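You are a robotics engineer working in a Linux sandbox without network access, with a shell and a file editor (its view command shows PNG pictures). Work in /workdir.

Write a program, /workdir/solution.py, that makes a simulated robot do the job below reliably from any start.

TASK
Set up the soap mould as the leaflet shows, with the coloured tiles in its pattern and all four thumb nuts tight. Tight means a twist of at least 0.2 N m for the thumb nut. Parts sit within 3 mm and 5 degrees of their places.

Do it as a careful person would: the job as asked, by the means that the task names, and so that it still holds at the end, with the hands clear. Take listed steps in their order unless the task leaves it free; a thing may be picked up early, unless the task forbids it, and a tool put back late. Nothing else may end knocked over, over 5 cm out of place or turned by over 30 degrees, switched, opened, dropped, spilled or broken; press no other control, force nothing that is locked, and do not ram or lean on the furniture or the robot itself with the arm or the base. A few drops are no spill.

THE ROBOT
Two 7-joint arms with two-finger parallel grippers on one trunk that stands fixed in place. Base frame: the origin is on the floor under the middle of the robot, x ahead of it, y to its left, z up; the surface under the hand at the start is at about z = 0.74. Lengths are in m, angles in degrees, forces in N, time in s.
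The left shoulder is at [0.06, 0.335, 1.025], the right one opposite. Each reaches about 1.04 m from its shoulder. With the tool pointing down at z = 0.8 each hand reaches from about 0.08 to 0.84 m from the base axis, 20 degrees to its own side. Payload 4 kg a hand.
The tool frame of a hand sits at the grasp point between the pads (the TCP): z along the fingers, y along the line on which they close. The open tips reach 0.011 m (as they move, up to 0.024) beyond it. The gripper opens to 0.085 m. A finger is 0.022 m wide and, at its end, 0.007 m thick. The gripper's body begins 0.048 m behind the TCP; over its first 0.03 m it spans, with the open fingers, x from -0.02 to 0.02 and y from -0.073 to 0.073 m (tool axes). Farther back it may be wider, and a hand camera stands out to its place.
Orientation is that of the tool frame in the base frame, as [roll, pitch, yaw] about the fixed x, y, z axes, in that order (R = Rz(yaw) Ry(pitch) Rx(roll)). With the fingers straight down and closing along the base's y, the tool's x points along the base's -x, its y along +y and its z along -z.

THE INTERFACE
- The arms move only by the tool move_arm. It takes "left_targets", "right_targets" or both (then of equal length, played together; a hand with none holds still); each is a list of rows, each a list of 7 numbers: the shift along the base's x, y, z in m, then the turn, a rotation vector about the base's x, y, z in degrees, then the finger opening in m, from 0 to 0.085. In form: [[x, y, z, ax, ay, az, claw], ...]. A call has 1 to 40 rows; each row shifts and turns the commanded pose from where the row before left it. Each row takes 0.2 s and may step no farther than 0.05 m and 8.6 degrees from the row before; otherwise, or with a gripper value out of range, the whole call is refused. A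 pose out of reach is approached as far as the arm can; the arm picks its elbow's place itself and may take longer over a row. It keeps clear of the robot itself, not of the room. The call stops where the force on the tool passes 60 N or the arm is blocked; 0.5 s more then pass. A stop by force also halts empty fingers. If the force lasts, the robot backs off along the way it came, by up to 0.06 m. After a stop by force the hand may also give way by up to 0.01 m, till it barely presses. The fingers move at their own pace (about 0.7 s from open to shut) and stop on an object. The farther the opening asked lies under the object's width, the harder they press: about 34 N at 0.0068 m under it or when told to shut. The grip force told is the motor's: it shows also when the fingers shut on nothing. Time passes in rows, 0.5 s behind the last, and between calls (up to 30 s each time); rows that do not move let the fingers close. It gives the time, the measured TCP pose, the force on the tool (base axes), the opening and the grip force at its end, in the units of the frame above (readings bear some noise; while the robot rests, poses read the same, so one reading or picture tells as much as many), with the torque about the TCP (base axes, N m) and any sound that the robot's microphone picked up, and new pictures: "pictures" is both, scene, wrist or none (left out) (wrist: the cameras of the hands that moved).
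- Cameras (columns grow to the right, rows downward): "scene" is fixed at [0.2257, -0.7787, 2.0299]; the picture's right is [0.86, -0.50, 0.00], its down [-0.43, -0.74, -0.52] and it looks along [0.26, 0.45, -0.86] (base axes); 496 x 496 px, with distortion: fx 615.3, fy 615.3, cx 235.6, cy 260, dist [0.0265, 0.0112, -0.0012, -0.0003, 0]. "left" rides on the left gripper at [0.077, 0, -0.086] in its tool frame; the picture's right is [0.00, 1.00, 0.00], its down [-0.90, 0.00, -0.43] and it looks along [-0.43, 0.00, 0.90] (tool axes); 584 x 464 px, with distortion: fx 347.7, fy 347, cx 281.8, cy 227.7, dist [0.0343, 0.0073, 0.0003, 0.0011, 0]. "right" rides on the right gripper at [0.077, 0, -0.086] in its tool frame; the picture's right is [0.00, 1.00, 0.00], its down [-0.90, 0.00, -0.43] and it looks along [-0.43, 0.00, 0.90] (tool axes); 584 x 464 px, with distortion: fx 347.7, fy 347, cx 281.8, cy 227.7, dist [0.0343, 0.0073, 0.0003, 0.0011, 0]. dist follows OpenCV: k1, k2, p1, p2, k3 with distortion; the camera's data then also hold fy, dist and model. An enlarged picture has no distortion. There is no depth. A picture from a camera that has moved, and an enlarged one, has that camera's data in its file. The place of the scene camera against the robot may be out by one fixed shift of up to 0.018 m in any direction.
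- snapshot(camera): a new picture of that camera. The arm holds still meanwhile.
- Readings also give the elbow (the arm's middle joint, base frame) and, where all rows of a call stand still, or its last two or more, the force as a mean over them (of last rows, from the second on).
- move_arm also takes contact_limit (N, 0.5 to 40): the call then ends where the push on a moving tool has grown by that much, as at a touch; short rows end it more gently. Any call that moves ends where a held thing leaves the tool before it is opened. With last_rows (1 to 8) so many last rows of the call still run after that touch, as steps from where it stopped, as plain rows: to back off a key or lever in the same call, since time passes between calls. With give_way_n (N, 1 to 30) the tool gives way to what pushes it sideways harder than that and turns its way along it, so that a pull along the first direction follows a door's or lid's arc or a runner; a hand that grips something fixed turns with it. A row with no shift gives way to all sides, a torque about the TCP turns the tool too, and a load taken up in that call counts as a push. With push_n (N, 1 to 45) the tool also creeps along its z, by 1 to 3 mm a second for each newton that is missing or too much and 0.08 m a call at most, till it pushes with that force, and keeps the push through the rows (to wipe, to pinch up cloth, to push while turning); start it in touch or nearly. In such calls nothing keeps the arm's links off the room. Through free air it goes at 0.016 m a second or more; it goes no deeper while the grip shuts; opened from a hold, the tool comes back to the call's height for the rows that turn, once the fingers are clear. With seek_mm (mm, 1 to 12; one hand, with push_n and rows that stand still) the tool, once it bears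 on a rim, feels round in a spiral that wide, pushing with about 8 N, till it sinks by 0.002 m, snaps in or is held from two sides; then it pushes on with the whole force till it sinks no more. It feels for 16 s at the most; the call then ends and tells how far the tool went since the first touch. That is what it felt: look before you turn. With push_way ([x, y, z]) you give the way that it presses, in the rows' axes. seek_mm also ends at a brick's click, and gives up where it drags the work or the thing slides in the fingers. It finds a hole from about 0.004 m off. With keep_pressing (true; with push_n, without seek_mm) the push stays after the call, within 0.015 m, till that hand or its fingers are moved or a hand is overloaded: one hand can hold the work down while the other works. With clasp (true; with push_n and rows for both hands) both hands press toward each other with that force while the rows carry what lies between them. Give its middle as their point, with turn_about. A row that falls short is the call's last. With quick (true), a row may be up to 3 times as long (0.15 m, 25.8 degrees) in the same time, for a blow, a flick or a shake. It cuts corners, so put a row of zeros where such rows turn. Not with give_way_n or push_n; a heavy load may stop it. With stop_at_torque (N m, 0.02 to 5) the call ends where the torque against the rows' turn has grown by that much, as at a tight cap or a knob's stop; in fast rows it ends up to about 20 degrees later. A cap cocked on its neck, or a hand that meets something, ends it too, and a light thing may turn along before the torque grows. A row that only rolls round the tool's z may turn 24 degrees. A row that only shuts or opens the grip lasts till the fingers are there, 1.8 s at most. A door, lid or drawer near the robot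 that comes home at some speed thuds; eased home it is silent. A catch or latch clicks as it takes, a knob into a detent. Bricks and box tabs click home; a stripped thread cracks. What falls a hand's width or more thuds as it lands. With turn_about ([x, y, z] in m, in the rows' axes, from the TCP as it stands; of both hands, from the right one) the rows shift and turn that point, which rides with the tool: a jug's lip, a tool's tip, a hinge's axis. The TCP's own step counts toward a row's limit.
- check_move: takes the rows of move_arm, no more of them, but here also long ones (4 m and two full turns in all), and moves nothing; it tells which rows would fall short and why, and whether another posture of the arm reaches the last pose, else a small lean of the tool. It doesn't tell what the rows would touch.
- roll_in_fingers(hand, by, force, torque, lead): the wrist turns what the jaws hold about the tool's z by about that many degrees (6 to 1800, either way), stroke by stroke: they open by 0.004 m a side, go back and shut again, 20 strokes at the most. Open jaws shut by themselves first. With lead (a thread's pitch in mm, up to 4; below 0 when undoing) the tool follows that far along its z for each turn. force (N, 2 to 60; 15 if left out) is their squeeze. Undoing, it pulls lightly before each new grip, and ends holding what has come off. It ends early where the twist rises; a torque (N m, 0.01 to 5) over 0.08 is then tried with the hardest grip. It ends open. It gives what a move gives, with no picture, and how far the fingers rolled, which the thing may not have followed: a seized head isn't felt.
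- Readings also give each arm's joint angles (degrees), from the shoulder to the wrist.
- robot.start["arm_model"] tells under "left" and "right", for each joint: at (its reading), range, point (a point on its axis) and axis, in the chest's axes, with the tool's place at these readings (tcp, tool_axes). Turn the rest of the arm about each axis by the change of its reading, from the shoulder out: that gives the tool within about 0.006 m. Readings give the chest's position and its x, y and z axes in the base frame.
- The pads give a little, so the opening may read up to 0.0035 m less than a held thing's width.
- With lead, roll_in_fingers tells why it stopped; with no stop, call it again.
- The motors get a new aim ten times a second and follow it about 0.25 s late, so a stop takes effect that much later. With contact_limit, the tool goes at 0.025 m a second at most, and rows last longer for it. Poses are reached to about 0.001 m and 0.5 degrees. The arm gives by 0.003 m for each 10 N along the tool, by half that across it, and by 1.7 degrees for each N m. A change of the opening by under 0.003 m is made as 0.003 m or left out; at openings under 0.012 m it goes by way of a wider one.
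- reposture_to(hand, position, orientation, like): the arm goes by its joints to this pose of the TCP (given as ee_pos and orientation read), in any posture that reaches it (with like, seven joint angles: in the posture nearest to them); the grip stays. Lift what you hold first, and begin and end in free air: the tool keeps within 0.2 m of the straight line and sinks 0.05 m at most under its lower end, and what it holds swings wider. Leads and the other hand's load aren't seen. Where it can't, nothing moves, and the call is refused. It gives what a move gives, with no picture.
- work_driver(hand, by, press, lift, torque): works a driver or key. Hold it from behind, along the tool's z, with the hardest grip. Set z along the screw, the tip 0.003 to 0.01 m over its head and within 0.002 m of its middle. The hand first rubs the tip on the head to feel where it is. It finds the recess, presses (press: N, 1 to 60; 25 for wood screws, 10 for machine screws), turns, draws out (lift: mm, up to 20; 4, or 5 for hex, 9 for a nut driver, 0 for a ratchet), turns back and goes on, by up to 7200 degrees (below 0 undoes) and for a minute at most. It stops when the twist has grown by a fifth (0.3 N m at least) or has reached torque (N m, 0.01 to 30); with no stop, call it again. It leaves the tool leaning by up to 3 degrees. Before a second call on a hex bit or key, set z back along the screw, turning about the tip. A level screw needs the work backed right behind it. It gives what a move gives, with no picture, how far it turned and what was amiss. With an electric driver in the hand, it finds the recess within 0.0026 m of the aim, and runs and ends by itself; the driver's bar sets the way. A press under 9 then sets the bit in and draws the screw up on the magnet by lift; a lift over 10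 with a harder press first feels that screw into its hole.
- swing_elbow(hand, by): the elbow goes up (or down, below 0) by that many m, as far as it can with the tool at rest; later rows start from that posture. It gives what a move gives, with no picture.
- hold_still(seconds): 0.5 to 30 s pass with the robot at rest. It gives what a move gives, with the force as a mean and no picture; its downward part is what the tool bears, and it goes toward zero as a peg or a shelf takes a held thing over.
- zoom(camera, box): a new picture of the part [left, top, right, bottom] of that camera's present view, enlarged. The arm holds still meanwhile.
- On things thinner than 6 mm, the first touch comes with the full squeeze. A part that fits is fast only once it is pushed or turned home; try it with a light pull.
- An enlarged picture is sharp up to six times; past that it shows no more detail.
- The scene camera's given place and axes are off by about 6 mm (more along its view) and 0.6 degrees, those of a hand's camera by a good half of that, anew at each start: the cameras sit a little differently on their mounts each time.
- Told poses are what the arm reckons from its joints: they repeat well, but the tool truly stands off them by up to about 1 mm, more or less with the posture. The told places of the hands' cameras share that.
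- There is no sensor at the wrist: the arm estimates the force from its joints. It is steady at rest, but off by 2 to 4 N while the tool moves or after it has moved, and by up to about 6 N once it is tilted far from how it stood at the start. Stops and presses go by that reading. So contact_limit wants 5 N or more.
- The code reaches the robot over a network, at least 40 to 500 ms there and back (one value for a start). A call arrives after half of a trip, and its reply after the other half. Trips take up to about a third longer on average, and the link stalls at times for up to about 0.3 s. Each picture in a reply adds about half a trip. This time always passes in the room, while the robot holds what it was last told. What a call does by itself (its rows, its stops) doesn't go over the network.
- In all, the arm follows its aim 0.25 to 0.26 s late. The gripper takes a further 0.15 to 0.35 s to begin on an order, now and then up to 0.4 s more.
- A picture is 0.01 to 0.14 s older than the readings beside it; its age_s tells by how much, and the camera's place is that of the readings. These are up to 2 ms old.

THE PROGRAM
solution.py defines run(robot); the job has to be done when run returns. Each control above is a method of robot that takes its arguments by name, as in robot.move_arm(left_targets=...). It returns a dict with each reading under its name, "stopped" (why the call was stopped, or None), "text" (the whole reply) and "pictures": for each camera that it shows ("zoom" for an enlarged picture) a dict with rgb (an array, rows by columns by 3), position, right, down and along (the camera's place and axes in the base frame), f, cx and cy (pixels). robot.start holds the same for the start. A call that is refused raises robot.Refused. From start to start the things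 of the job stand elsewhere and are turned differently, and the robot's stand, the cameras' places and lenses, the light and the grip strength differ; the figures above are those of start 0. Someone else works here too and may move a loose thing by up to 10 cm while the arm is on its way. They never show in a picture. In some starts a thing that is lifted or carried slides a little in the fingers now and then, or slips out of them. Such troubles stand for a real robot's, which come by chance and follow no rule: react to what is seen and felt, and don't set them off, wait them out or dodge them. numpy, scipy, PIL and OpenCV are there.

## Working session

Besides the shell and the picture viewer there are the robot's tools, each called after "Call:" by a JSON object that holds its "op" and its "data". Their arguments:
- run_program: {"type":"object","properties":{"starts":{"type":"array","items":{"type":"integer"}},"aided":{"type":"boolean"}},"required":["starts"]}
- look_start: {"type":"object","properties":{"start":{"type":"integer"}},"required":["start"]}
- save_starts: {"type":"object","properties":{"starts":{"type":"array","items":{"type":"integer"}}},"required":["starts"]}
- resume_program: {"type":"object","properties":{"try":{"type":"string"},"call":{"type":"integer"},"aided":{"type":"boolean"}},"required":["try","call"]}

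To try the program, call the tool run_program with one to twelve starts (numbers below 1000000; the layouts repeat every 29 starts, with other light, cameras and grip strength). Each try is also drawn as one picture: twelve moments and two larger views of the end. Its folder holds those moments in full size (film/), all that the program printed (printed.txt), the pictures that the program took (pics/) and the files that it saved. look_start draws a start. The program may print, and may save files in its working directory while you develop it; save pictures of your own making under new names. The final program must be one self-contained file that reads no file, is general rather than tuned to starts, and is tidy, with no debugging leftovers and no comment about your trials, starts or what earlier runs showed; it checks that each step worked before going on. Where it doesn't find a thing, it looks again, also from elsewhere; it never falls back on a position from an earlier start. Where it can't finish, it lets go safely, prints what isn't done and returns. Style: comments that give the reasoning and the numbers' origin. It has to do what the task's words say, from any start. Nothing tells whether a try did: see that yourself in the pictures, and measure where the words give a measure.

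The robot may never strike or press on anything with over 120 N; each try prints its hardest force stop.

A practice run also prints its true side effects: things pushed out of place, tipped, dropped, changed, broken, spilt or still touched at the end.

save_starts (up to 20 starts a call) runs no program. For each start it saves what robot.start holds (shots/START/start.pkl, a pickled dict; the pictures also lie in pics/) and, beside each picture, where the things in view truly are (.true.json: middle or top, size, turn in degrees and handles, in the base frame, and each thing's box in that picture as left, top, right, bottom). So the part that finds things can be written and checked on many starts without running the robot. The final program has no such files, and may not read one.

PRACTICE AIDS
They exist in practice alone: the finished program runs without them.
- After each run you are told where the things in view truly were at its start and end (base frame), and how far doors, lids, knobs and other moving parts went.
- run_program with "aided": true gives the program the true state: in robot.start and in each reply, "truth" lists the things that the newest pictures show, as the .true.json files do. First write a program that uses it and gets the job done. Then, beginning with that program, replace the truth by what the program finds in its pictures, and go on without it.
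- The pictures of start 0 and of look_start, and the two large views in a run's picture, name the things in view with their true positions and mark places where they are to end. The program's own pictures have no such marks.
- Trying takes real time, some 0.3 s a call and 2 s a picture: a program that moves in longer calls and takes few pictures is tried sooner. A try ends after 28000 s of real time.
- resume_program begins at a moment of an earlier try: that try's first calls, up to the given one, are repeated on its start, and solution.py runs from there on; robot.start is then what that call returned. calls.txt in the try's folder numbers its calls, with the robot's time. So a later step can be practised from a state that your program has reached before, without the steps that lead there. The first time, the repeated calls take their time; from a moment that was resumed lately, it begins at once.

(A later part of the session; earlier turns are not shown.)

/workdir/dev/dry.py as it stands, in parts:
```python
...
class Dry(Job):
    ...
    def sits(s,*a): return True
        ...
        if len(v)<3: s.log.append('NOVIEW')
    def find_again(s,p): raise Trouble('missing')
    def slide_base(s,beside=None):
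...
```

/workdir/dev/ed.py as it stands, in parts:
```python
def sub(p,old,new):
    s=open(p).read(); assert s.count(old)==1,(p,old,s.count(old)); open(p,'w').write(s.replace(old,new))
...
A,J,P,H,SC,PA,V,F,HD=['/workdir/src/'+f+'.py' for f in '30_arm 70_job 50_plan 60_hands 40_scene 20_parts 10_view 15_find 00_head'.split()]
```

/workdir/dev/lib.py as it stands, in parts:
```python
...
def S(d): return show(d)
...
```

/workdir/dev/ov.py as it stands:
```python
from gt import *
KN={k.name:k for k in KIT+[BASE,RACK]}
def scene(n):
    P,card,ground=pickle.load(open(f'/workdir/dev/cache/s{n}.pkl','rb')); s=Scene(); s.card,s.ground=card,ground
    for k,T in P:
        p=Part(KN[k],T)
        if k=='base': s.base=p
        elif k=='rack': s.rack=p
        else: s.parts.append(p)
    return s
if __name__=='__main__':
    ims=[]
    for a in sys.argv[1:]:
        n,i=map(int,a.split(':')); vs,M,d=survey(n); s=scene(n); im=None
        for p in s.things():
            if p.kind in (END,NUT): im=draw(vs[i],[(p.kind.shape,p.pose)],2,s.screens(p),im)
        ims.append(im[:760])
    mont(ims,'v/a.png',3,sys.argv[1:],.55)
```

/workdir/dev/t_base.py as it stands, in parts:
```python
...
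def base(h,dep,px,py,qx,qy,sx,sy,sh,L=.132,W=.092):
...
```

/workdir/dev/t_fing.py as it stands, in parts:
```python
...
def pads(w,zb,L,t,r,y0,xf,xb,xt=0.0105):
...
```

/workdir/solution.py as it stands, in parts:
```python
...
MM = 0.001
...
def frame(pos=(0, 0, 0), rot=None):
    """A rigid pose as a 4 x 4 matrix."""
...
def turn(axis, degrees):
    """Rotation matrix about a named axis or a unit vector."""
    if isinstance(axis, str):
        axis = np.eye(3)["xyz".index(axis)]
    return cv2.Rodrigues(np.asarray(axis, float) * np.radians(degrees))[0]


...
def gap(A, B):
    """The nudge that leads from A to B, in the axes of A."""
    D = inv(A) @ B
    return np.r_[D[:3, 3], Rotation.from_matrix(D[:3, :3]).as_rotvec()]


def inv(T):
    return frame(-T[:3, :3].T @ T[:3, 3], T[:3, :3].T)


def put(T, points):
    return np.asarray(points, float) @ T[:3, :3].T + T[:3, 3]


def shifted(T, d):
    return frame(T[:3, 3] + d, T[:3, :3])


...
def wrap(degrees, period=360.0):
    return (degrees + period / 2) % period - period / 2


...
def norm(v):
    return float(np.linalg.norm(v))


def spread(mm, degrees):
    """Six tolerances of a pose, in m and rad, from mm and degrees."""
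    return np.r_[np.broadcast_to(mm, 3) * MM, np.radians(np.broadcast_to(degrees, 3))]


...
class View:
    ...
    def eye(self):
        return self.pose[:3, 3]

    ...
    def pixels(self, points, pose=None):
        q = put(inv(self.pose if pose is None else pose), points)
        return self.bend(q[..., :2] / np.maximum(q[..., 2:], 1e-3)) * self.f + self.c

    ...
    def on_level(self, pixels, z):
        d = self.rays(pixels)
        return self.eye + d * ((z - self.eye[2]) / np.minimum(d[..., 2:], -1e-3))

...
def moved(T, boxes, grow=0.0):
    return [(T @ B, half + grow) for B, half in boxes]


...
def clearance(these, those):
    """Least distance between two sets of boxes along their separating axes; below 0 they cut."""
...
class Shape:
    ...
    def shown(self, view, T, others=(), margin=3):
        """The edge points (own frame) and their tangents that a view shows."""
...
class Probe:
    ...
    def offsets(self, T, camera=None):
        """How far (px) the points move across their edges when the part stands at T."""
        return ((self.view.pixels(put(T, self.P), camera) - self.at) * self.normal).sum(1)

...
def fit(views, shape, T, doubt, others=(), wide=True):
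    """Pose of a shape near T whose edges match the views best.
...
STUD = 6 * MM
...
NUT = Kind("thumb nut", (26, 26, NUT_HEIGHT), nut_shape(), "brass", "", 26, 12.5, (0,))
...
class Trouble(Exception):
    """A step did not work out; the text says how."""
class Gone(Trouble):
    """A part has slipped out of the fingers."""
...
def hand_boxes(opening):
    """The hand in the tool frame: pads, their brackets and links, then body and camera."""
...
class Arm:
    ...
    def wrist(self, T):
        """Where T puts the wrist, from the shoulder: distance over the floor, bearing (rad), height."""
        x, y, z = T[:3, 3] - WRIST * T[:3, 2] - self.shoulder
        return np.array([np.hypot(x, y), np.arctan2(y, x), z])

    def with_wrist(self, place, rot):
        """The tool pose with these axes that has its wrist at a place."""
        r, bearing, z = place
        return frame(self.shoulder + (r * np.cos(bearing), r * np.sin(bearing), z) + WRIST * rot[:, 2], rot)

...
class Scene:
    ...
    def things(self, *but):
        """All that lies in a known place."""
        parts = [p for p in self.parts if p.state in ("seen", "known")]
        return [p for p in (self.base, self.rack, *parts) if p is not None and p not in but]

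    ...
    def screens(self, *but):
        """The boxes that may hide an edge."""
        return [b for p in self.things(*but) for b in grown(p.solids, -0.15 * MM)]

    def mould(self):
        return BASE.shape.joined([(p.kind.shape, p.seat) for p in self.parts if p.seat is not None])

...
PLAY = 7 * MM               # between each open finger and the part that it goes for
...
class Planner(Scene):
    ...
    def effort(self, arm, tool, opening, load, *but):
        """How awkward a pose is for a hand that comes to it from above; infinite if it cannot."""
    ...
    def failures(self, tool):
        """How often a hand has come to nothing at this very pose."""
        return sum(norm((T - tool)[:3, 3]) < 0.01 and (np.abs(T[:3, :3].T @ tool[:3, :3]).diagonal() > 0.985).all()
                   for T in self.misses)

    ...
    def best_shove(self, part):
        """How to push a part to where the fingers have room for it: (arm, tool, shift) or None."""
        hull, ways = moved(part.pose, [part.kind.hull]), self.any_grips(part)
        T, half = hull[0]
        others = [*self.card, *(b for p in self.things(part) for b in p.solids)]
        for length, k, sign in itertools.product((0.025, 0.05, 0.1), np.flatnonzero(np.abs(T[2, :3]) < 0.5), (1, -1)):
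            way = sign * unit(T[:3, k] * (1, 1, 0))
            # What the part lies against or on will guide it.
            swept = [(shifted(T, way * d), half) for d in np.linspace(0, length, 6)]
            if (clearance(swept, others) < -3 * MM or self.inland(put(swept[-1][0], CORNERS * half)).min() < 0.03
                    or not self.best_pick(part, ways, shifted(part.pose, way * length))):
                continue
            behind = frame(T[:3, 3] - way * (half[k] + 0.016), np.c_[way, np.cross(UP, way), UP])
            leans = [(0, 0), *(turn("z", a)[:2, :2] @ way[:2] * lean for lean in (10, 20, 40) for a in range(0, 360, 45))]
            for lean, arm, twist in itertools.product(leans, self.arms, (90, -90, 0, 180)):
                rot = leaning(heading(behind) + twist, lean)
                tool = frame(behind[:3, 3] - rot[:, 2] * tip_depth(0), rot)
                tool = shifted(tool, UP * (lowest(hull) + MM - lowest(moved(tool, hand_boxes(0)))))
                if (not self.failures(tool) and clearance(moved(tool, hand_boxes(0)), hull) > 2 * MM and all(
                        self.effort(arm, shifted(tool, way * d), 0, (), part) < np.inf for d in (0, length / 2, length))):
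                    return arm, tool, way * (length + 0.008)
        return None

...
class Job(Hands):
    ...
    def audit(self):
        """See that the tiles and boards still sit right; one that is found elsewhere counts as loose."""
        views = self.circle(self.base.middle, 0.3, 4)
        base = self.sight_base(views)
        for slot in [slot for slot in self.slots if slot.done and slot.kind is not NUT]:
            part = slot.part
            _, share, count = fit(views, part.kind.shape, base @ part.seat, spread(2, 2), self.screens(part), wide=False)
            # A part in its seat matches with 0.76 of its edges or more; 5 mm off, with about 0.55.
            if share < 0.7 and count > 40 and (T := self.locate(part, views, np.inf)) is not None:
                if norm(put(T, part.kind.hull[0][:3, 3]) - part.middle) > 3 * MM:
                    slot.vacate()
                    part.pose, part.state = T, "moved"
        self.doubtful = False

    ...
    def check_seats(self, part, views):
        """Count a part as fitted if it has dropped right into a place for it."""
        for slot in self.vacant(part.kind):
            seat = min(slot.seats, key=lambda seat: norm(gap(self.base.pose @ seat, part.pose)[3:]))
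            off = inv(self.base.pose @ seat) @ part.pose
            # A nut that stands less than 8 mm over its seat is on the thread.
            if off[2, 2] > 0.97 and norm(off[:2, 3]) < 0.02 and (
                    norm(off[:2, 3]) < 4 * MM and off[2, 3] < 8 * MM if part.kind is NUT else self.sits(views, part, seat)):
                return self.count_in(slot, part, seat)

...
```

```bash
cd /workdir && cp -r src dev/src_ctx12a && cat dev/ed.py && awk 'length>120 {print FILENAME": "FNR": "$0}' src/*.py && cat > dev/unused.py <<'EOF'
import ast,sys,collections
src=open('/workdir/solution.py').read()
tree=ast.parse(src)
loads=collections.Counter()
for n in ast.walk(tree):
    if isinstance(n,ast.Name) and isinstance(n.ctx,ast.Load): loads[n.id]+=1
    if isinstance(n,ast.Attribute) and isinstance(n.ctx,ast.Load): loads[n.attr]+=1
for n in ast.walk(tree):
    if isinstance(n,(ast.FunctionDef,ast.ClassDef)) and not loads[n.name] and not n.name.startswith('__'): print('unused def',n.name,n.lineno)
    if isinstance(n,ast.Attribute) and isinstance(n.ctx,ast.Store) and not loads[n.attr]: print('unused attr',n.attr,n.lineno)
    if isinstance(n,(ast.Import,ast.ImportFrom)):
        for a in n.names:
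            if not loads[a.asname or a.name]: print('unused import',a.name)
for n in tree.body:
    if isinstance(n,ast.Assign):
        for t in ast.walk(n):
            if isinstance(t,ast.Name) and isinstance(t.ctx,ast.Store) and not loads[t.id]: print('unused const',t.id)
for f in ast.walk(tree):
    if isinstance(f,ast.FunctionDef):
        L={x.id for x in ast.walk(f) if isinstance(x,ast.Name) and isinstance(x.ctx,ast.Load)}
        for x in ast.walk(f):
            if isinstance(x,ast.Name) and isinstance(x.ctx,ast.Store) and x.id not in L and x.id!='_': print('unused local',f.name,x.id,x.lineno)
        for a in f.args.args+f.args.kwonlyargs:
            if a.arg not in L and a.arg!='self': print('unused arg',f.name,a.arg,f.lineno)
# default params never passed
calls=collections.defaultdict(list)
for c in ast.walk(tree):
    if isinstance(c,ast.Call):
        name=c.func.id if isinstance(c.func,ast.Name) else c.func.attr if isinstance(c.func,ast.Attribute) else None
        calls[name].append(c)
for cls in [tree]+[c for c in tree.body if isinstance(c,ast.ClassDef)]:
  for f in cls.body:
    if isinstance(f,ast.FunctionDef):
        args=[a.arg for a in f.args.args if a.arg!='self']
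        name=cls.name if f.name=='__init__' else f.name
        for i,a in enumerate(args):
            if i>=len(args)-len(f.args.defaults):
                if not any(len(c.args)>i or any(isinstance(x,ast.Starred) for x in c.args) or any(k.arg in (a,None) for k in c.keywords) for c in calls[name]): print('default never passed',name,a,f.lineno)
        for a in f.args.kwonlyargs:
            if not any(any(k.arg in (a.arg,None) for k in c.keywords) for c in calls[name]): print('kw never passed',name,a.arg,f.lineno)
EOF
python dev/unused.py; grep -n "Gone" solution.py
```

```text
def sub(p,old,new):
    s=open(p).read(); assert s.count(old)==1,(p,old,s.count(old)); open(p,'w').write(s.replace(old,new))
def span(p,a,b,new):
    s=open(p).read(); i=s.index(a); j=s.index(b,i); open(p,'w').write(s[:i]+new+s[j:])
A,J,P,H,SC,PA,V,F,HD=['/workdir/src/'+f+'.py' for f in '30_arm 70_job 50_plan 60_hands 40_scene 20_parts 10_view 15_find 00_head'.split()]
src/10_view.py: 270:             alone = [np.where(axis, value, best[0]) for axis in np.eye(6)[doubt > 0] for value in np.linspace(-1, 1, 33)]
src/15_find.py: 97:     seeds = np.concatenate([np.stack([view.on_level(np.argwhere(mask > 0.5)[::3, ::-1], z) for z in (height, height + 1)], 1)
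src/30_arm.py: 118:         rise, bend = np.arccos(np.clip([(d * d + u * u - f * f) / (2 * d * u), (d * d - u * u - f * f) / (2 * u * f)], -1, 1))
src/50_plan.py: 197:             leans = [(0, 0), *(turn("z", a)[:2, :2] @ way[:2] * lean for lean in (10, 20, 40) for a in range(0, 360, 45))]
src/50_plan.py: 203:                         self.effort(arm, shifted(tool, way * d), 0, (), part) < np.inf for d in (0, length / 2, length))):
src/50_plan.py: 280:             cost = sum(self.effort(self.arms[k], shifted(tool, d), STUD + 2 * PLAY, (), *self.things()) for d in (0, shift))
src/50_plan.py: 284:             if left[1, 3] > right[1, 3] + 0.06 and clearance(*(moved(T, hand_boxes(0.03)) for T in (left, right))) > 0.025:
src/60_hands.py: 24:             inner = [arm.with_wrist(np.minimum(arm.wrist(T), (radius, np.inf, np.inf)), T[:3, :3]) for T in (start, end)]
src/70_job.py: 207:         note("swept", (self.height(arm, seat) - entry) * 1e3, (arm.pose[2, 3] - arm.aim[2, 3]) * 1e3, arm.reading("contact_force"))  #dev
src/70_job.py: 264:             _, share, count = fit(views, part.kind.shape, base @ part.seat, spread(2, 2), self.screens(part), wide=False)
src/70_job.py: 355:                     norm(off[:2, 3]) < 4 * MM and off[2, 3] < 8 * MM if part.kind is NUT else self.sits(views, part, seat)):
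unused def run 2351
unused local sight_base count 1755
unused local sits count 2209
default never passed wrap period 69
default never passed shown margin 265
default never passed offsets camera 306
792:class Gone(Trouble):
957:            raise Gone(f"the {part} slipped out of the {self.hand} hand")
```

```bash
cd /workdir && sed -n 84,400p solution.py
```

```text
# ---------------------------------------------------------------- pictures

class View:
    """One picture with the pose (x right, y down, z along) and lens of its camera."""

    def __init__(self, picture, pose, fingers=(), table=np.zeros(3)):
        self.pose = pose
        self.fingers = fingers     # boxes of the hand that hide a part of the picture
        self.table = table         # the tone that the table top has in this camera
        self.rgb = np.asarray(picture["rgb"], np.float32)
        self.size = np.array(self.rgb.shape[1::-1])
        self.f = np.array([picture["f"], picture.get("fy", picture["f"])])
        self.c = np.array([picture["cx"], picture["cy"]])
        self.dist = np.asarray(picture.get("dist", np.zeros(5)), float)
        # Edges are found in log colour, so that shade and sunlight count alike.
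        self.log = cv2.GaussianBlur(np.log(self.rgb + 25.0), (0, 0), 0.7)
        red, green, blue = np.moveaxis(np.log(cv2.GaussianBlur(self.rgb, (0, 0), 0.8) + 4), -1, 0)
        self.own_tone = np.dstack([red - green, blue - green, green])

    @property
    def eye(self):
        return self.pose[:3, 3]

    @property
    def tone(self):
        """Log of red to green, of blue to green and of green, counted from the table's."""
        return self.own_tone - np.float32(self.table)

    def covered(self, boxes):
        """The pixels that some boxes, or the fingers, cover."""
        mask = np.zeros(self.rgb.shape[:2], np.uint8)
        for T, half in [*boxes, *self.fingers]:
            # Only the part of a box that lies in front of the camera counts.
            points = put(T, LATTICE * half)
            at = self.pixels(points[put(inv(self.pose), points)[:, 2] > 0.02])
            if len(at):
                cv2.fillConvexPoly(mask, cv2.convexHull(np.rint(at).astype(np.int32)), 1)
        return mask > 0

    def bend(self, xy):
        k1, k2, p1, p2, k3 = self.dist
        x, y = xy[..., 0], xy[..., 1]
        r2 = np.minimum(x * x + y * y, 4.0)
        k = 1 + r2 * (k1 + r2 * (k2 + r2 * k3))
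        return np.stack([x * k + 2 * p1 * x * y + p2 * (r2 + 2 * x * x),
                         y * k + p1 * (r2 + 2 * y * y) + 2 * p2 * x * y], -1)

    def pixels(self, points, pose=None):
        q = put(inv(self.pose if pose is None else pose), points)
        return self.bend(q[..., :2] / np.maximum(q[..., 2:], 1e-3)) * self.f + self.c

    def rays(self, pixels):
        want = (np.asarray(pixels, float) - self.c) / self.f
        xy = want.copy()
        for _ in range(5):
            xy += want - self.bend(xy)
        return unit(np.concatenate([xy, np.ones_like(xy[..., :1])], -1)) @ self.pose[:3, :3].T

    def on_level(self, pixels, z):
        d = self.rays(pixels)
        return self.eye + d * ((z - self.eye[2]) / np.minimum(d[..., 2:], -1e-3))

    def inside(self, pixels, margin=0):
        return ((pixels >= margin) & (pixels <= self.size - 1 - margin)).all(-1)

    def sees(self, points, boxes=(), margin=0):
        """Which points lie in the picture with no box (pose, half size) in front."""
        points = np.asarray(points, float)
        ok = self.inside(self.pixels(points), margin)
        for T, half in [*boxes, *self.fingers]:
            back = inv(T)
            o = put(back, self.eye)
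            d = put(back, points) - o
            d = np.where(np.abs(d) < 1e-9, 1e-9, d)
            a, b = (-half - o) / d, (half - o) / d
            enter, leave = np.minimum(a, b).max(-1), np.maximum(a, b).min(-1)
            ok &= ~((enter < leave) & (enter < 1) & (leave > 0))
        return ok


def sample(image, pixels):
    """Bilinear lookup of an image at an array (..., 2) of pixels; a mask is 0 beyond its rim."""
    flat_ = np.asarray(pixels, np.float32).reshape(-1, 2)
    n, width = len(flat_), 1024
    grid = np.zeros((-(-max(n, 1) // width) * width, 2), np.float32)
    grid[:n] = flat_
    out = cv2.remap(image, grid.reshape(-1, width, 2), None, cv2.INTER_LINEAR,
                    borderMode=cv2.BORDER_REPLICATE if image.ndim == 3 else cv2.BORDER_CONSTANT)
    return out.reshape(-1, *image.shape[2:])[:n].reshape(*np.shape(pixels)[:-1], *image.shape[2:])


# ------------------------------------------------------- edge models and fit

def box(low, high):
    """A box as its pose and half size, from two opposite corners in mm."""
    low, high = np.array(low) * MM, np.array(high) * MM
    return frame((low + high) / 2), np.abs(high - low) / 2


def moved(T, boxes, grow=0.0):
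    return [(T @ B, half + grow) for B, half in boxes]


def grown(boxes, by):
    return moved(np.eye(4), boxes, by)


def lowest(boxes):
    return min(T[2, 3] - np.abs(T[2, :3]) @ half for T, half in boxes)


def clearance(these, those):
    """Least distance between two sets of boxes along their separating axes; below 0 they cut."""
    if not len(these) or not len(those):
        return np.inf
    pairs = np.array(list(itertools.product(range(len(these)), range(len(those))))).T
    (A, a), (B, b) = [[np.array(column)[k] for column in zip(*boxes)]
                      for boxes, k in zip((these, those), pairs)]
    u, v = A[:, :3, :3].transpose(0, 2, 1), B[:, :3, :3].transpose(0, 2, 1)
    axes = np.concatenate([u, v, unit(np.cross(u[:, :, None], v[:, None]).reshape(-1, 9, 3))], 1)
    apart = (np.abs(axes @ (A - B)[:, :3, 3:]) - np.abs(axes @ A[:, :3, :3]) @ a[..., None]
             - np.abs(axes @ B[:, :3, :3]) @ b[..., None])[..., 0]
    return float(np.where(np.abs(axes).sum(2) > 0.5, apart, -np.inf).max(1).min())


class Shape:
    """A thing as points on its edges and as solid boxes. It is drawn in mm and kept in m."""

    def __init__(self, step, slack=1.5):
        self.step = step            # between the points
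        self.slack = slack          # how far (px) an edge may show from its true place
        self.points, self.tangents, self.faces = np.zeros((3, 0, 3))
        self.boxes, self.posts = [], []

    def add(self, points, tangents, faces=(0, 0, 0)):
        """faces: the normal of a wall that has to face the camera for the point to show."""
        self.points = np.r_[self.points, points * MM]
        self.tangents = np.r_[self.tangents, np.broadcast_to(tangents, points.shape)]
        self.faces = np.r_[self.faces, np.broadcast_to(faces, points.shape)]

    def line(self, a, b, face=(0, 0, 0), step=None):
        a, b = np.array(a, float), np.array(b, float)
        n = max(2, round(norm(b - a) / (step or self.step)))
        self.add(a + (b - a) * ((np.arange(n) + 0.5) / n)[:, None], unit(b - a), face)

    def loop(self, corners, z, wall=0):
        """A level outline, anticlockwise; wall=1 for the foot of a wall, -1 for that of a pit."""
        for a, b in zip(corners, np.roll(corners, -1, 0)):
            self.line((*a, z), (*b, z), wall * np.array([b[1] - a[1], a[0] - b[0], 0]))

    def ring(self, x, y, z, rx, ry=None, n=24, wall=0):
        a = (np.arange(n) + 0.5) * 2 * np.pi / n
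        c, s, ry = np.cos(a), np.sin(a), ry or rx
        self.add(np.c_[x + rx * c, y + ry * s, z + 0 * a], unit(np.c_[-rx * s, ry * c, 0 * a]),
                 unit(np.c_[ry * c, rx * s, 0 * a]) * wall)

    def prism(self, corners, low, high, axis=2):
        """All edges of an outline that is drawn out along an axis."""
        for a, b in zip(np.array(corners, float), np.roll(np.array(corners, float), -1, 0)):
            for level in (low, high):
                self.line(np.insert(a, axis, level), np.insert(b, axis, level))
            self.line(np.insert(a, axis, low), np.insert(a, axis, high))

    def solid(self, low, high):
        self.boxes.append(box(low, high))

    def post(self, x, y, z0, z1, radius):
        """An upright cylinder: its outline depends on where it is seen from."""
        self.posts.append(np.array([x, y, z0, z1, radius]) * MM)

    def joined(self, members):
        """This shape together with others, given as (shape, pose in this one's frame)."""
        whole = Shape(self.step)
        whole.posts = self.posts
        for shape, T in [(self, np.eye(4)), *members]:
            whole.add(put(T, shape.points) / MM, shape.tangents @ T[:3, :3].T, shape.faces @ T[:3, :3].T)
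            whole.boxes += moved(T, shape.boxes)
        return whole

    def shown(self, view, T, others=(), margin=3):
        """The edge points (own frame) and their tangents that a view shows."""
        eye = put(inv(T), view.eye)
        keep = ((eye - self.points) * self.faces).sum(1) >= 0
        P, D = [self.points[keep]], [self.tangents[keep]]
        for x, y, z0, z1, radius in self.posts:
            side = unit(np.array([eye[1] - y, x - eye[0], 0.0])) * radius
            z = np.arange(z0 + MM, z1, 2 * MM)
            for s in (side, -side):
                P.append(np.c_[x + s[0] + 0 * z, y + s[1] + 0 * z, z])
                D.append(np.tile(UP, (len(z), 1)))
        P, D = np.concatenate(P), np.concatenate(D)
        # An edge that points at the camera has no direction in the picture.
        ok = np.abs((unit(P - eye) * D).sum(1)) < 0.97
        # The boxes are taken a little small, or they would hide their own edges.
        ok &= view.sees(put(T, P), [*moved(T, self.boxes, -0.15 * MM), *others], margin)
        return P[ok], D[ok]


def rectangle(hx, hy, x=0.0, y=0.0):
    return np.array([(x - hx, y - hy), (x + hx, y - hy), (x + hx, y + hy), (x - hx, y + hy)])


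class Probe:
    """Edge strength across the expected edges of a shape in one view.

    strength[i, k] belongs to point i, (k - half) half-pixels along its normal."""

    def __init__(self, view, shape, T, others, reach):
        self.view, self.half = view, int(2 * reach)
        self.P, D = shape.shown(view, T, others)
        self.at = view.pixels(put(T, self.P))
        along = unit(view.pixels(put(T, self.P + 1e-4 * D)) - self.at)
        self.normal = np.c_[-along[:, 1], along[:, 0]]
        t = np.arange(-self.half - 1, self.half + 2) / 2
        grid = (self.at[:, None, None] + self.normal[:, None, None] * t[:, None, None]
                + along[:, None, None] * np.array([-2.0, -1, 0, 1, 2])[:, None])
        profile = sample(view.log, grid).mean(2)
        self.strength = np.linalg.norm(profile[:, 2:] - profile[:, :-2], axis=-1)
        self.strength *= view.inside(grid[:, 1:-1, 2], 1)

    def offsets(self, T, camera=None):
        """How far (px) the points move across their edges when the part stands at T."""
        return ((self.view.pixels(put(T, self.P), camera) - self.at) * self.normal).sum(1)

    def slopes(self, T):
        here = self.offsets(T)
        return np.stack([self.offsets(T @ nudge(d)) - here for d in np.eye(6) * 1e-5], 1) / 1e-5

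    def peaks(self, expected, window):
        """Place (px) and weight of the best edge within a window of the expected places."""
        s = self.strength
        t = (np.arange(1, s.shape[1] - 1) - self.half) / 2
        low, mid, high = s[:, :-2], s[:, 1:-1], s[:, 2:]
        worth = (np.sqrt(mid) * ((mid >= low) & (mid > high))
                 * np.exp(-0.5 * ((t - expected[:, None]) / window) ** 2))
        i, k = np.arange(len(s)), worth.argmax(1)
        a, b, c = low[i, k], mid[i, k], high[i, k]
        place = t[k] + 0.25 * (a - c) / np.minimum(a - 2 * b + c, -1e-9)
        # Grain gives slopes up to about 0.012 per pixel; clear edges give 0.06 and more.
        return place, np.clip((b - 0.012) / 0.05, 0, 1) * (worth[i, k] > 0)


def search(views, shape, T, doubt, others):
    """The rough pose of a shape within the doubt round T.

    Neighbouring edges look alike, so all are matched at once: random poses are drawn
    ever closer round the best ones, and rated on ever less blurred profiles."""
    span = norm(doubt[:3]) + doubt[3:].max() * np.abs(shape.points).max()
    rng = np.random.default_rng(0)
    tries, best = rng.uniform(-1, 1, (1500, 6)), np.zeros((1, 6))
    # A short edge lies on its profiles only once the long ones are matched: hence two passes.
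    for widths in ((0.16, 0.08), (0.08, 0.04, 0.02)):
        centre, there = best[0], T @ nudge(best[0] * doubt)
        probes = [Probe(v, shape, there, others, min(1.3 * span * v.f[0] / max(norm(T[:3, 3] - v.eye), 0.08) + 3, 70))
                  for v in views]
        probes = [(p, p.slopes(there) * doubt) for p in probes if len(p.P)]
        for width in widths:
            score = np.zeros(len(tries))
            for p, J in probes:
                blur = max(1.0, 0.8 * width * np.sqrt((J ** 2).sum(1).mean()))
                s = ndimage.gaussian_filter1d(np.sqrt(np.minimum(p.strength, 0.15)), blur, axis=1)
                s -= np.median(s, 1, keepdims=True)
                s[:, [0, -1]] = 0
                k = np.clip(np.rint(2 * (tries - centre) @ J.T).astype(int) + p.half, 0, 2 * p.half)
                score += s[np.arange(len(s)), k].sum(1)
            best = tries[np.argsort(-score)[:25]]
            near = np.repeat(best, 20, 0) + rng.normal(0, width * 0.7, (500, 6))
            alone = [np.where(axis, value, best[0]) for axis in np.eye(6)[doubt > 0] for value in np.linspace(-1, 1, 33)]
            tries = np.r_[best, np.clip(near, -1.2, 1.2), alone]
    return T @ nudge(best[0] * doubt)


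def fit(views, shape, T, doubt, others=(), wide=True):
    """Pose of a shape near T whose edges match the views best.

    doubt: how far each of the six pose values (own axes) may be off; 0 holds it fixed.
    wide: search all of that range first. Returns the pose, the share of its shown edge
    points that lie on an edge of the picture, and the count of those points."""
    start, free = T, np.flatnonzero(doubt > 0)
    if wide:
        T = search(views, shape, T, doubt, others)
    for windows in ((3.0, 2.0, 1.5), (1.5, 1.0, 1.0)):
        probes = [p for p in (Probe(v, shape, T, others, 8) for v in views) if len(p.P)]
        if not probes:
            return start, 0.0, 0
        J = np.concatenate([p.slopes(T) for p in probes])[:, free] * doubt[free]
        for window in windows:
            now = [p.offsets(T) for p in probes]
            found = [p.peaks(e, window) for p, e in zip(probes, now)]
            miss = np.concatenate([f[0] - e for f, e in zip(found, now)])
            clear = np.concatenate([f[1] for f in found])
            # Errors of neighbouring points go together: they count as 2 px each.
            w = clear / (1 + (miss / window) ** 2) ** 2 / 2.0 ** 2
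            off = gap(start, T)[free] / doubt[free]
            d = np.zeros(6)
            d[free] = doubt[free] * np.linalg.solve((J.T * w) @ J + np.eye(len(free)),
                                                    (J.T * w) @ miss - off)
            T = T @ nudge(d)
    return T, float(np.mean((np.abs(miss) < shape.slack) & (clear > 0.15))), len(miss)


def snugness(views, shape, T, others):
    """A finer measure than the share: how much of a shape lies within a pixel of an edge.

    A pose that others hide by more than a third earns less, for it would explain little."""
    probes = [Probe(view, shape, T, others, 4) for view in views]
    found = [p.peaks(np.zeros(len(p.P)), 1.0) for p in probes if len(p.P)]
    count = max(sum(len(p.P) for p in probes), sum(len(shape.shown(view, T)[0]) for view in views) / 1.5, 80)
    return sum(((np.abs(miss) < 1) & (clear > 0.15)).sum() for miss, clear in found) / count


# --------------------------------------------------------- finding by colour

# Hue, its half width (degrees) and least saturation of each material. They are counted from
# the table's tone, which takes out the cast of the camera and of the light.
```

```bash
cd /workdir/dev && grep -n "Gone" ../src/*.py mk *.py | head -20; grep -n "count" ../src/60_hands.py ../src/70_job.py; grep -n "pixels(.*,.*)" ../src/*.py | grep -v "sample(" | head -30; grep -n "^def wrap" -A2 ../src/00_head.py; cat mk
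```

```text
../src/30_arm.py:18:class Gone(Trouble):
../src/30_arm.py:183:            raise Gone(f"the {part} slipped out of the {self.hand} hand")
main10.py:29:            raise Gone("dropped")
main6.py:38:            raise Gone("dropped")
main8.py:17:                raise Gone("dropped")
../src/60_hands.py:95:    def circle(self, point, distance, count=3):
../src/60_hands.py:97:        arm, poses = self.viewpoints(point, distance, count)
../src/60_hands.py:128:        """Measure the base anew in some views; the parts on it count as well.
../src/60_hands.py:133:        T, share, count = fit(views, self.mould(), self.base.pose, spread((3, 3, 2), (0, 0, 1)), [*hidden, *loose])
../src/60_hands.py:134:        note("base", S(gap(self.base.pose, T)), share, count)  #dev
../src/60_hands.py:337:            for count in np.diff([*range(0, n, 40), n]):
../src/60_hands.py:338:                rows = [[*map(float, shift / n), 0, 0, 0, 0.0]] * count
../src/70_job.py:136:        self.count_in(slot, part, seat)
../src/70_job.py:138:    def count_in(self, slot, part, seat):
../src/70_job.py:241:        T, share, count = fit(views, part.kind.shape, place, doubt, self.screens(part), wide=False)
../src/70_job.py:242:        note("seated", part, S(gap(place, T)), share, count)  #dev
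../src/70_job.py:259:        """See that the tiles and boards still sit right; one that is found elsewhere counts as loose."""
../src/70_job.py:264:            _, share, count = fit(views, part.kind.shape, base @ part.seat, spread(2, 2), self.screens(part), wide=False)
../src/70_job.py:265:            note("audit", slot, share, count)  #dev
../src/70_job.py:267:            if share < 0.7 and count > 40 and (T := self.locate(part, views, np.inf)) is not None:
../src/70_job.py:289:        while stops.count(True) < 3:
../src/70_job.py:291:            if stops.count(False) == 3:
../src/70_job.py:356:                return self.count_in(slot, part, seat)
../src/10_view.py:37:            at = self.pixels(points[put(inv(self.pose), points)[:, 2] > 0.02])
../src/10_view.py:50:    def pixels(self, points, pose=None):
../src/10_view.py:71:        ok = self.inside(self.pixels(points), margin)
../src/10_view.py:213:        self.at = view.pixels(put(T, self.P))
../src/10_view.py:214:        along = unit(view.pixels(put(T, self.P + 1e-4 * D)) - self.at)
../src/10_view.py:225:        return ((self.view.pixels(put(T, self.P), camera) - self.at) * self.normal).sum(1)
../src/15_find.py:102:    masks = [(view, mask) for view, mask in masks if view.inside(view.pixels(seeds[::7, 0])).any()]
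69:def wrap(degrees, period=360.0):
70-    return (degrees + period / 2) % period - period / 2
71-
#!/bin/sh
cd /workdir; cat src/[0-8]*.py "$@" dev/harness.py > solution.py; python -m py_compile solution.py && rm -rf __pycache__
```

```bash
cd /workdir/dev && cat > /tmp/e.py <<'EOF'
from ed import *
s=open(HD).read()
open(HD,'w').write('''"""Set up the soap mould: tiles in the leaflet's pattern, sides, ends, dividers and thumb nuts.

All seeing is done with the hand cameras, each calibrated on its own finger pads. A thing is
first found by its colour and then measured by fitting a model of its edges to the pictures.

The job is a list of slots on the base, in the order of the leaflet. For the first slot that is
not done, the program chooses a part, an arm and a grip, looks at the part again just before it
grips, feels the part into its seat, lets go, and looks whether it sits. A part that lies on its
side is passed to the other hand, one that is out of reach is set down nearer, and a base that
stands too far away is slid nearer by its studs. The nuts are rolled down in the fingers and then
wrung tight. Whatever has slipped or has been moved is searched for and taken up again.

Poses are 4 x 4 matrices in the base frame. Lengths are in m and angles in degrees unless noted.
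"""

'''+s)
sub(HD,'''def wrap(degrees, period=360.0):
    return (degrees + period / 2) % period - period / 2''','''def wrap(degrees):
    return (degrees + 180.0) % 360.0 - 180.0''')
sub(V,'''    def pixels(self, points, pose=None):
        q = put(inv(self.pose if pose is None else pose), points)''','''    def pixels(self, points):
        q = put(inv(self.pose), points)''')
sub(V,'def offsets(self, T, camera=None):','def offsets(self, T):')
sub(V,'self.view.pixels(put(T, self.P), camera)','self.view.pixels(put(T, self.P))')
sub(V,'def shown(self, view, T, others=(), margin=3):','def shown(self, view, T, others=()):')
sub(V,'*others], margin)','*others], margin=3)')
sub(V,'''            alone = [np.where(axis, value, best[0]) for axis in np.eye(6)[doubt > 0] for value in np.linspace(-1, 1, 33)]''',
'''            alone = [np.where(axis, value, best[0])
                     for axis in np.eye(6)[doubt > 0] for value in np.linspace(-1, 1, 33)]''')
sub(F,'''    seeds = np.concatenate([np.stack([view.on_level(np.argwhere(mask > 0.5)[::3, ::-1], z) for z in (height, height + 1)], 1)
                            for view, mask in masks])''','''    spots = [(view, np.argwhere(mask > 0.5)[::3, ::-1]) for view, mask in masks]
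    seeds = np.concatenate([np.stack([view.on_level(at, z) for z in (height, height + 1)], 1) for view, at in spots])''')
sub(A,'''        rise, bend = np.arccos(np.clip([(d * d + u * u - f * f) / (2 * d * u), (d * d - u * u - f * f) / (2 * u * f)], -1, 1))''',
'''        cosines = (d * d + u * u - f * f) / (2 * d * u), (d * d - u * u - f * f) / (2 * u * f)
        rise, bend = np.arccos(np.clip(cosines, -1, 1))''')
sub(A,'''class Gone(Trouble):
    """A part has slipped out of the fingers."""


''','')
sub(A,'raise Gone(','raise Trouble(')
sub(P,'''            leans = [(0, 0), *(turn("z", a)[:2, :2] @ way[:2] * lean for lean in (10, 20, 40) for a in range(0, 360, 45))]''',
'''            leans = [(0, 0), *(turn("z", a)[:2, :2] @ way[:2] * lean
                               for lean in (10, 20, 40) for a in range(0, 360, 45))]''')
sub(P,'''                if (not self.failures(tool) and clearance(moved(tool, hand_boxes(0)), hull) > 2 * MM and all(
                        self.effort(arm, shifted(tool, way * d), 0, (), part) < np.inf for d in (0, length / 2, length))):''',
'''                if (not self.failures(tool) and clearance(moved(tool, hand_boxes(0)), hull) > 2 * MM
                        and all(self.effort(arm, shifted(tool, way * d), 0, (), part) < np.inf
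                                for d in (0, length / 2, length))):''')
sub(P,'''            cost = sum(self.effort(self.arms[k], shifted(tool, d), STUD + 2 * PLAY, (), *self.things()) for d in (0, shift))''',
'''            cost = sum(self.effort(self.arms[k], shifted(tool, d), STUD + 2 * PLAY, (), *self.things())
                       for d in (0, shift))''')
sub(P,'''            if left[1, 3] > right[1, 3] + 0.06 and clearance(*(moved(T, hand_boxes(0.03)) for T in (left, right))) > 0.025:''',
'''            if (left[1, 3] > right[1, 3] + 0.06
                    and clearance(*(moved(T, hand_boxes(0.03)) for T in (left, right))) > 0.025):''')
sub(H,'''            inner = [arm.with_wrist(np.minimum(arm.wrist(T), (radius, np.inf, np.inf)), T[:3, :3]) for T in (start, end)]''',
'''            inner = [arm.with_wrist(np.minimum(arm.wrist(T), (radius, np.inf, np.inf)), T[:3, :3])
                     for T in (start, end)]''')
sub(H,'T, share, count = fit(views, self.mould()','T, share, _ = fit(views, self.mould()')
sub(H,'S(gap(self.base.pose, T)), share, count)','S(gap(self.base.pose, T)), share, _)')
sub(J,'T, share, count = fit(views, part.kind.shape, place','T, share, _ = fit(views, part.kind.shape, place')
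sub(J,'S(gap(place, T)), share, count)','S(gap(place, T)), share, _)')
sub(J,'''            part = slot.part
            _, share, count = fit(views, part.kind.shape, base @ part.seat, spread(2, 2), self.screens(part), wide=False)''',
'''            part, place = slot.part, base @ slot.part.seat
            _, share, count = fit(views, part.kind.shape, place, spread(2, 2), self.screens(part), wide=False)''')
sub(J,'''            # A nut that stands less than 8 mm over its seat is on the thread.
            if off[2, 2] > 0.97 and norm(off[:2, 3]) < 0.02 and (
                    norm(off[:2, 3]) < 4 * MM and off[2, 3] < 8 * MM if part.kind is NUT else self.sits(views, part, seat)):
''','''            near = off[2, 2] > 0.97 and norm(off[:2, 3]) < 0.02
            # A nut that stands less than 8 mm over its seat is on the thread.
            threaded = norm(off[:2, 3]) < 4 * MM and off[2, 3] < 8 * MM
            if near and (threaded if part.kind is NUT else self.sits(views, part, seat)):
''')
EOF
PYTHONPATH=. python /tmp/e.py && ./fin && cd .. && python dev/unused.py; awk 'length>120' solution.py; wc -l solution.py; grep -nE "start [0-9]|starts?\b.*[0-9]{2,}|trial|run [0-9]|open\(|pickle|truth|debug|TODO" solution.py; cd dev; time OMP_NUM_THREADS=1 python dry.py 44 45 2>&1 | tail -8
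```

```text
unused def run 2370
2380 solution.py
481:    """Improve each row of poses by random trials with shrinking steps."""
483:        trials = poses[:, None] + rng.normal(0, shrink, (len(poses), 40, len(steps))) * steps
484:        trials[:, 0] = poses
485:        best = score(trials.reshape(-1, len(steps))).reshape(len(poses), -1).argmax(1)
486:        poses = trials[np.arange(len(poses)), best]
778:    poses = climb(lambda trials: panel_match(view, trials)[0], poses, (0.006, 0.003, 4), rng)
934:            if abs(spin) > 12 or norm((goal - start)[:2, 3]) > 0.05:
1036:        for start in sorted(itertools.product((0, -7, 7), (0, -7, 7), (0, -9, 9, -18, 18)),
1786:        starts = [T @ flat(0, 0, 0, 180 * round(heading(inv(T) @ old) / 180)) for T, _ in found[:3]]
1787:        starts += [old @ flat(x, y, 0, yaw) for x, y, yaw in itertools.product(*[(0, -0.06, 0.06)] * 2, (0, -16, 16))]
1830:                arm.go(start, step=0.005, contact_limit=20)
1963:            start, n = arm.pose, int(np.ceil(norm(shift) / 0.004))
44 22s 985 yeR blR grR piR piR12 grR blR yeR grL grL enL enL*>(0.36,0.14) enL*~ shL shL shL loL audit4 thL [38,hi13,in0] thR [28,hi5,in0] thR [32,hi13,in0] thR12>(0.48,-0.12) [18,hi1,in0] thR [14,hi4,in0]
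45 21s 1172 yeR36>(0.48,-0.02) yeL24 blL grL piR piR12>(0.48,-0.18) piL12 grL36 blL12 yeR12 grL grL SLIDE-8,2 enL enL12o*>(0.51,-0.02) enR*~ shL shL shL loL audit4 thL [21,hi11,in3] thR24>(0.48,-0.12) [22,hi1,in0] thL [18,hi5,in0] thR>(0.48,-0.12) [18,hi1,in0] thL [21,hi12,in5] thR12>(0.48,-0.12) [20,hi1,in0] thR [14,hi5,in0]
real	0m43.914s
user	0m43.574s
sys	0m0.128s
```

```bash
cd /workdir && sed -i 's/\btrials\b/guesses/g' src/15_find.py src/25_leaflet.py && dev/fin && grep -n guesses solution.py && awk 'length>120' solution.py; cp solution.py dev/solution_final_a.py; md5sum solution.py
```

```text
481:    """Improve each row of poses by random guesses with shrinking steps."""
483:        guesses = poses[:, None] + rng.normal(0, shrink, (len(poses), 40, len(steps))) * steps
484:        guesses[:, 0] = poses
485:        best = score(guesses.reshape(-1, len(steps))).reshape(len(poses), -1).argmax(1)
486:        poses = guesses[np.arange(len(poses)), best]
778:    poses = climb(lambda guesses: panel_match(view, guesses)[0], poses, (0.006, 0.003, 4), rng)
595a91e3c86f8503b62eb585d197941c  solution.py
```

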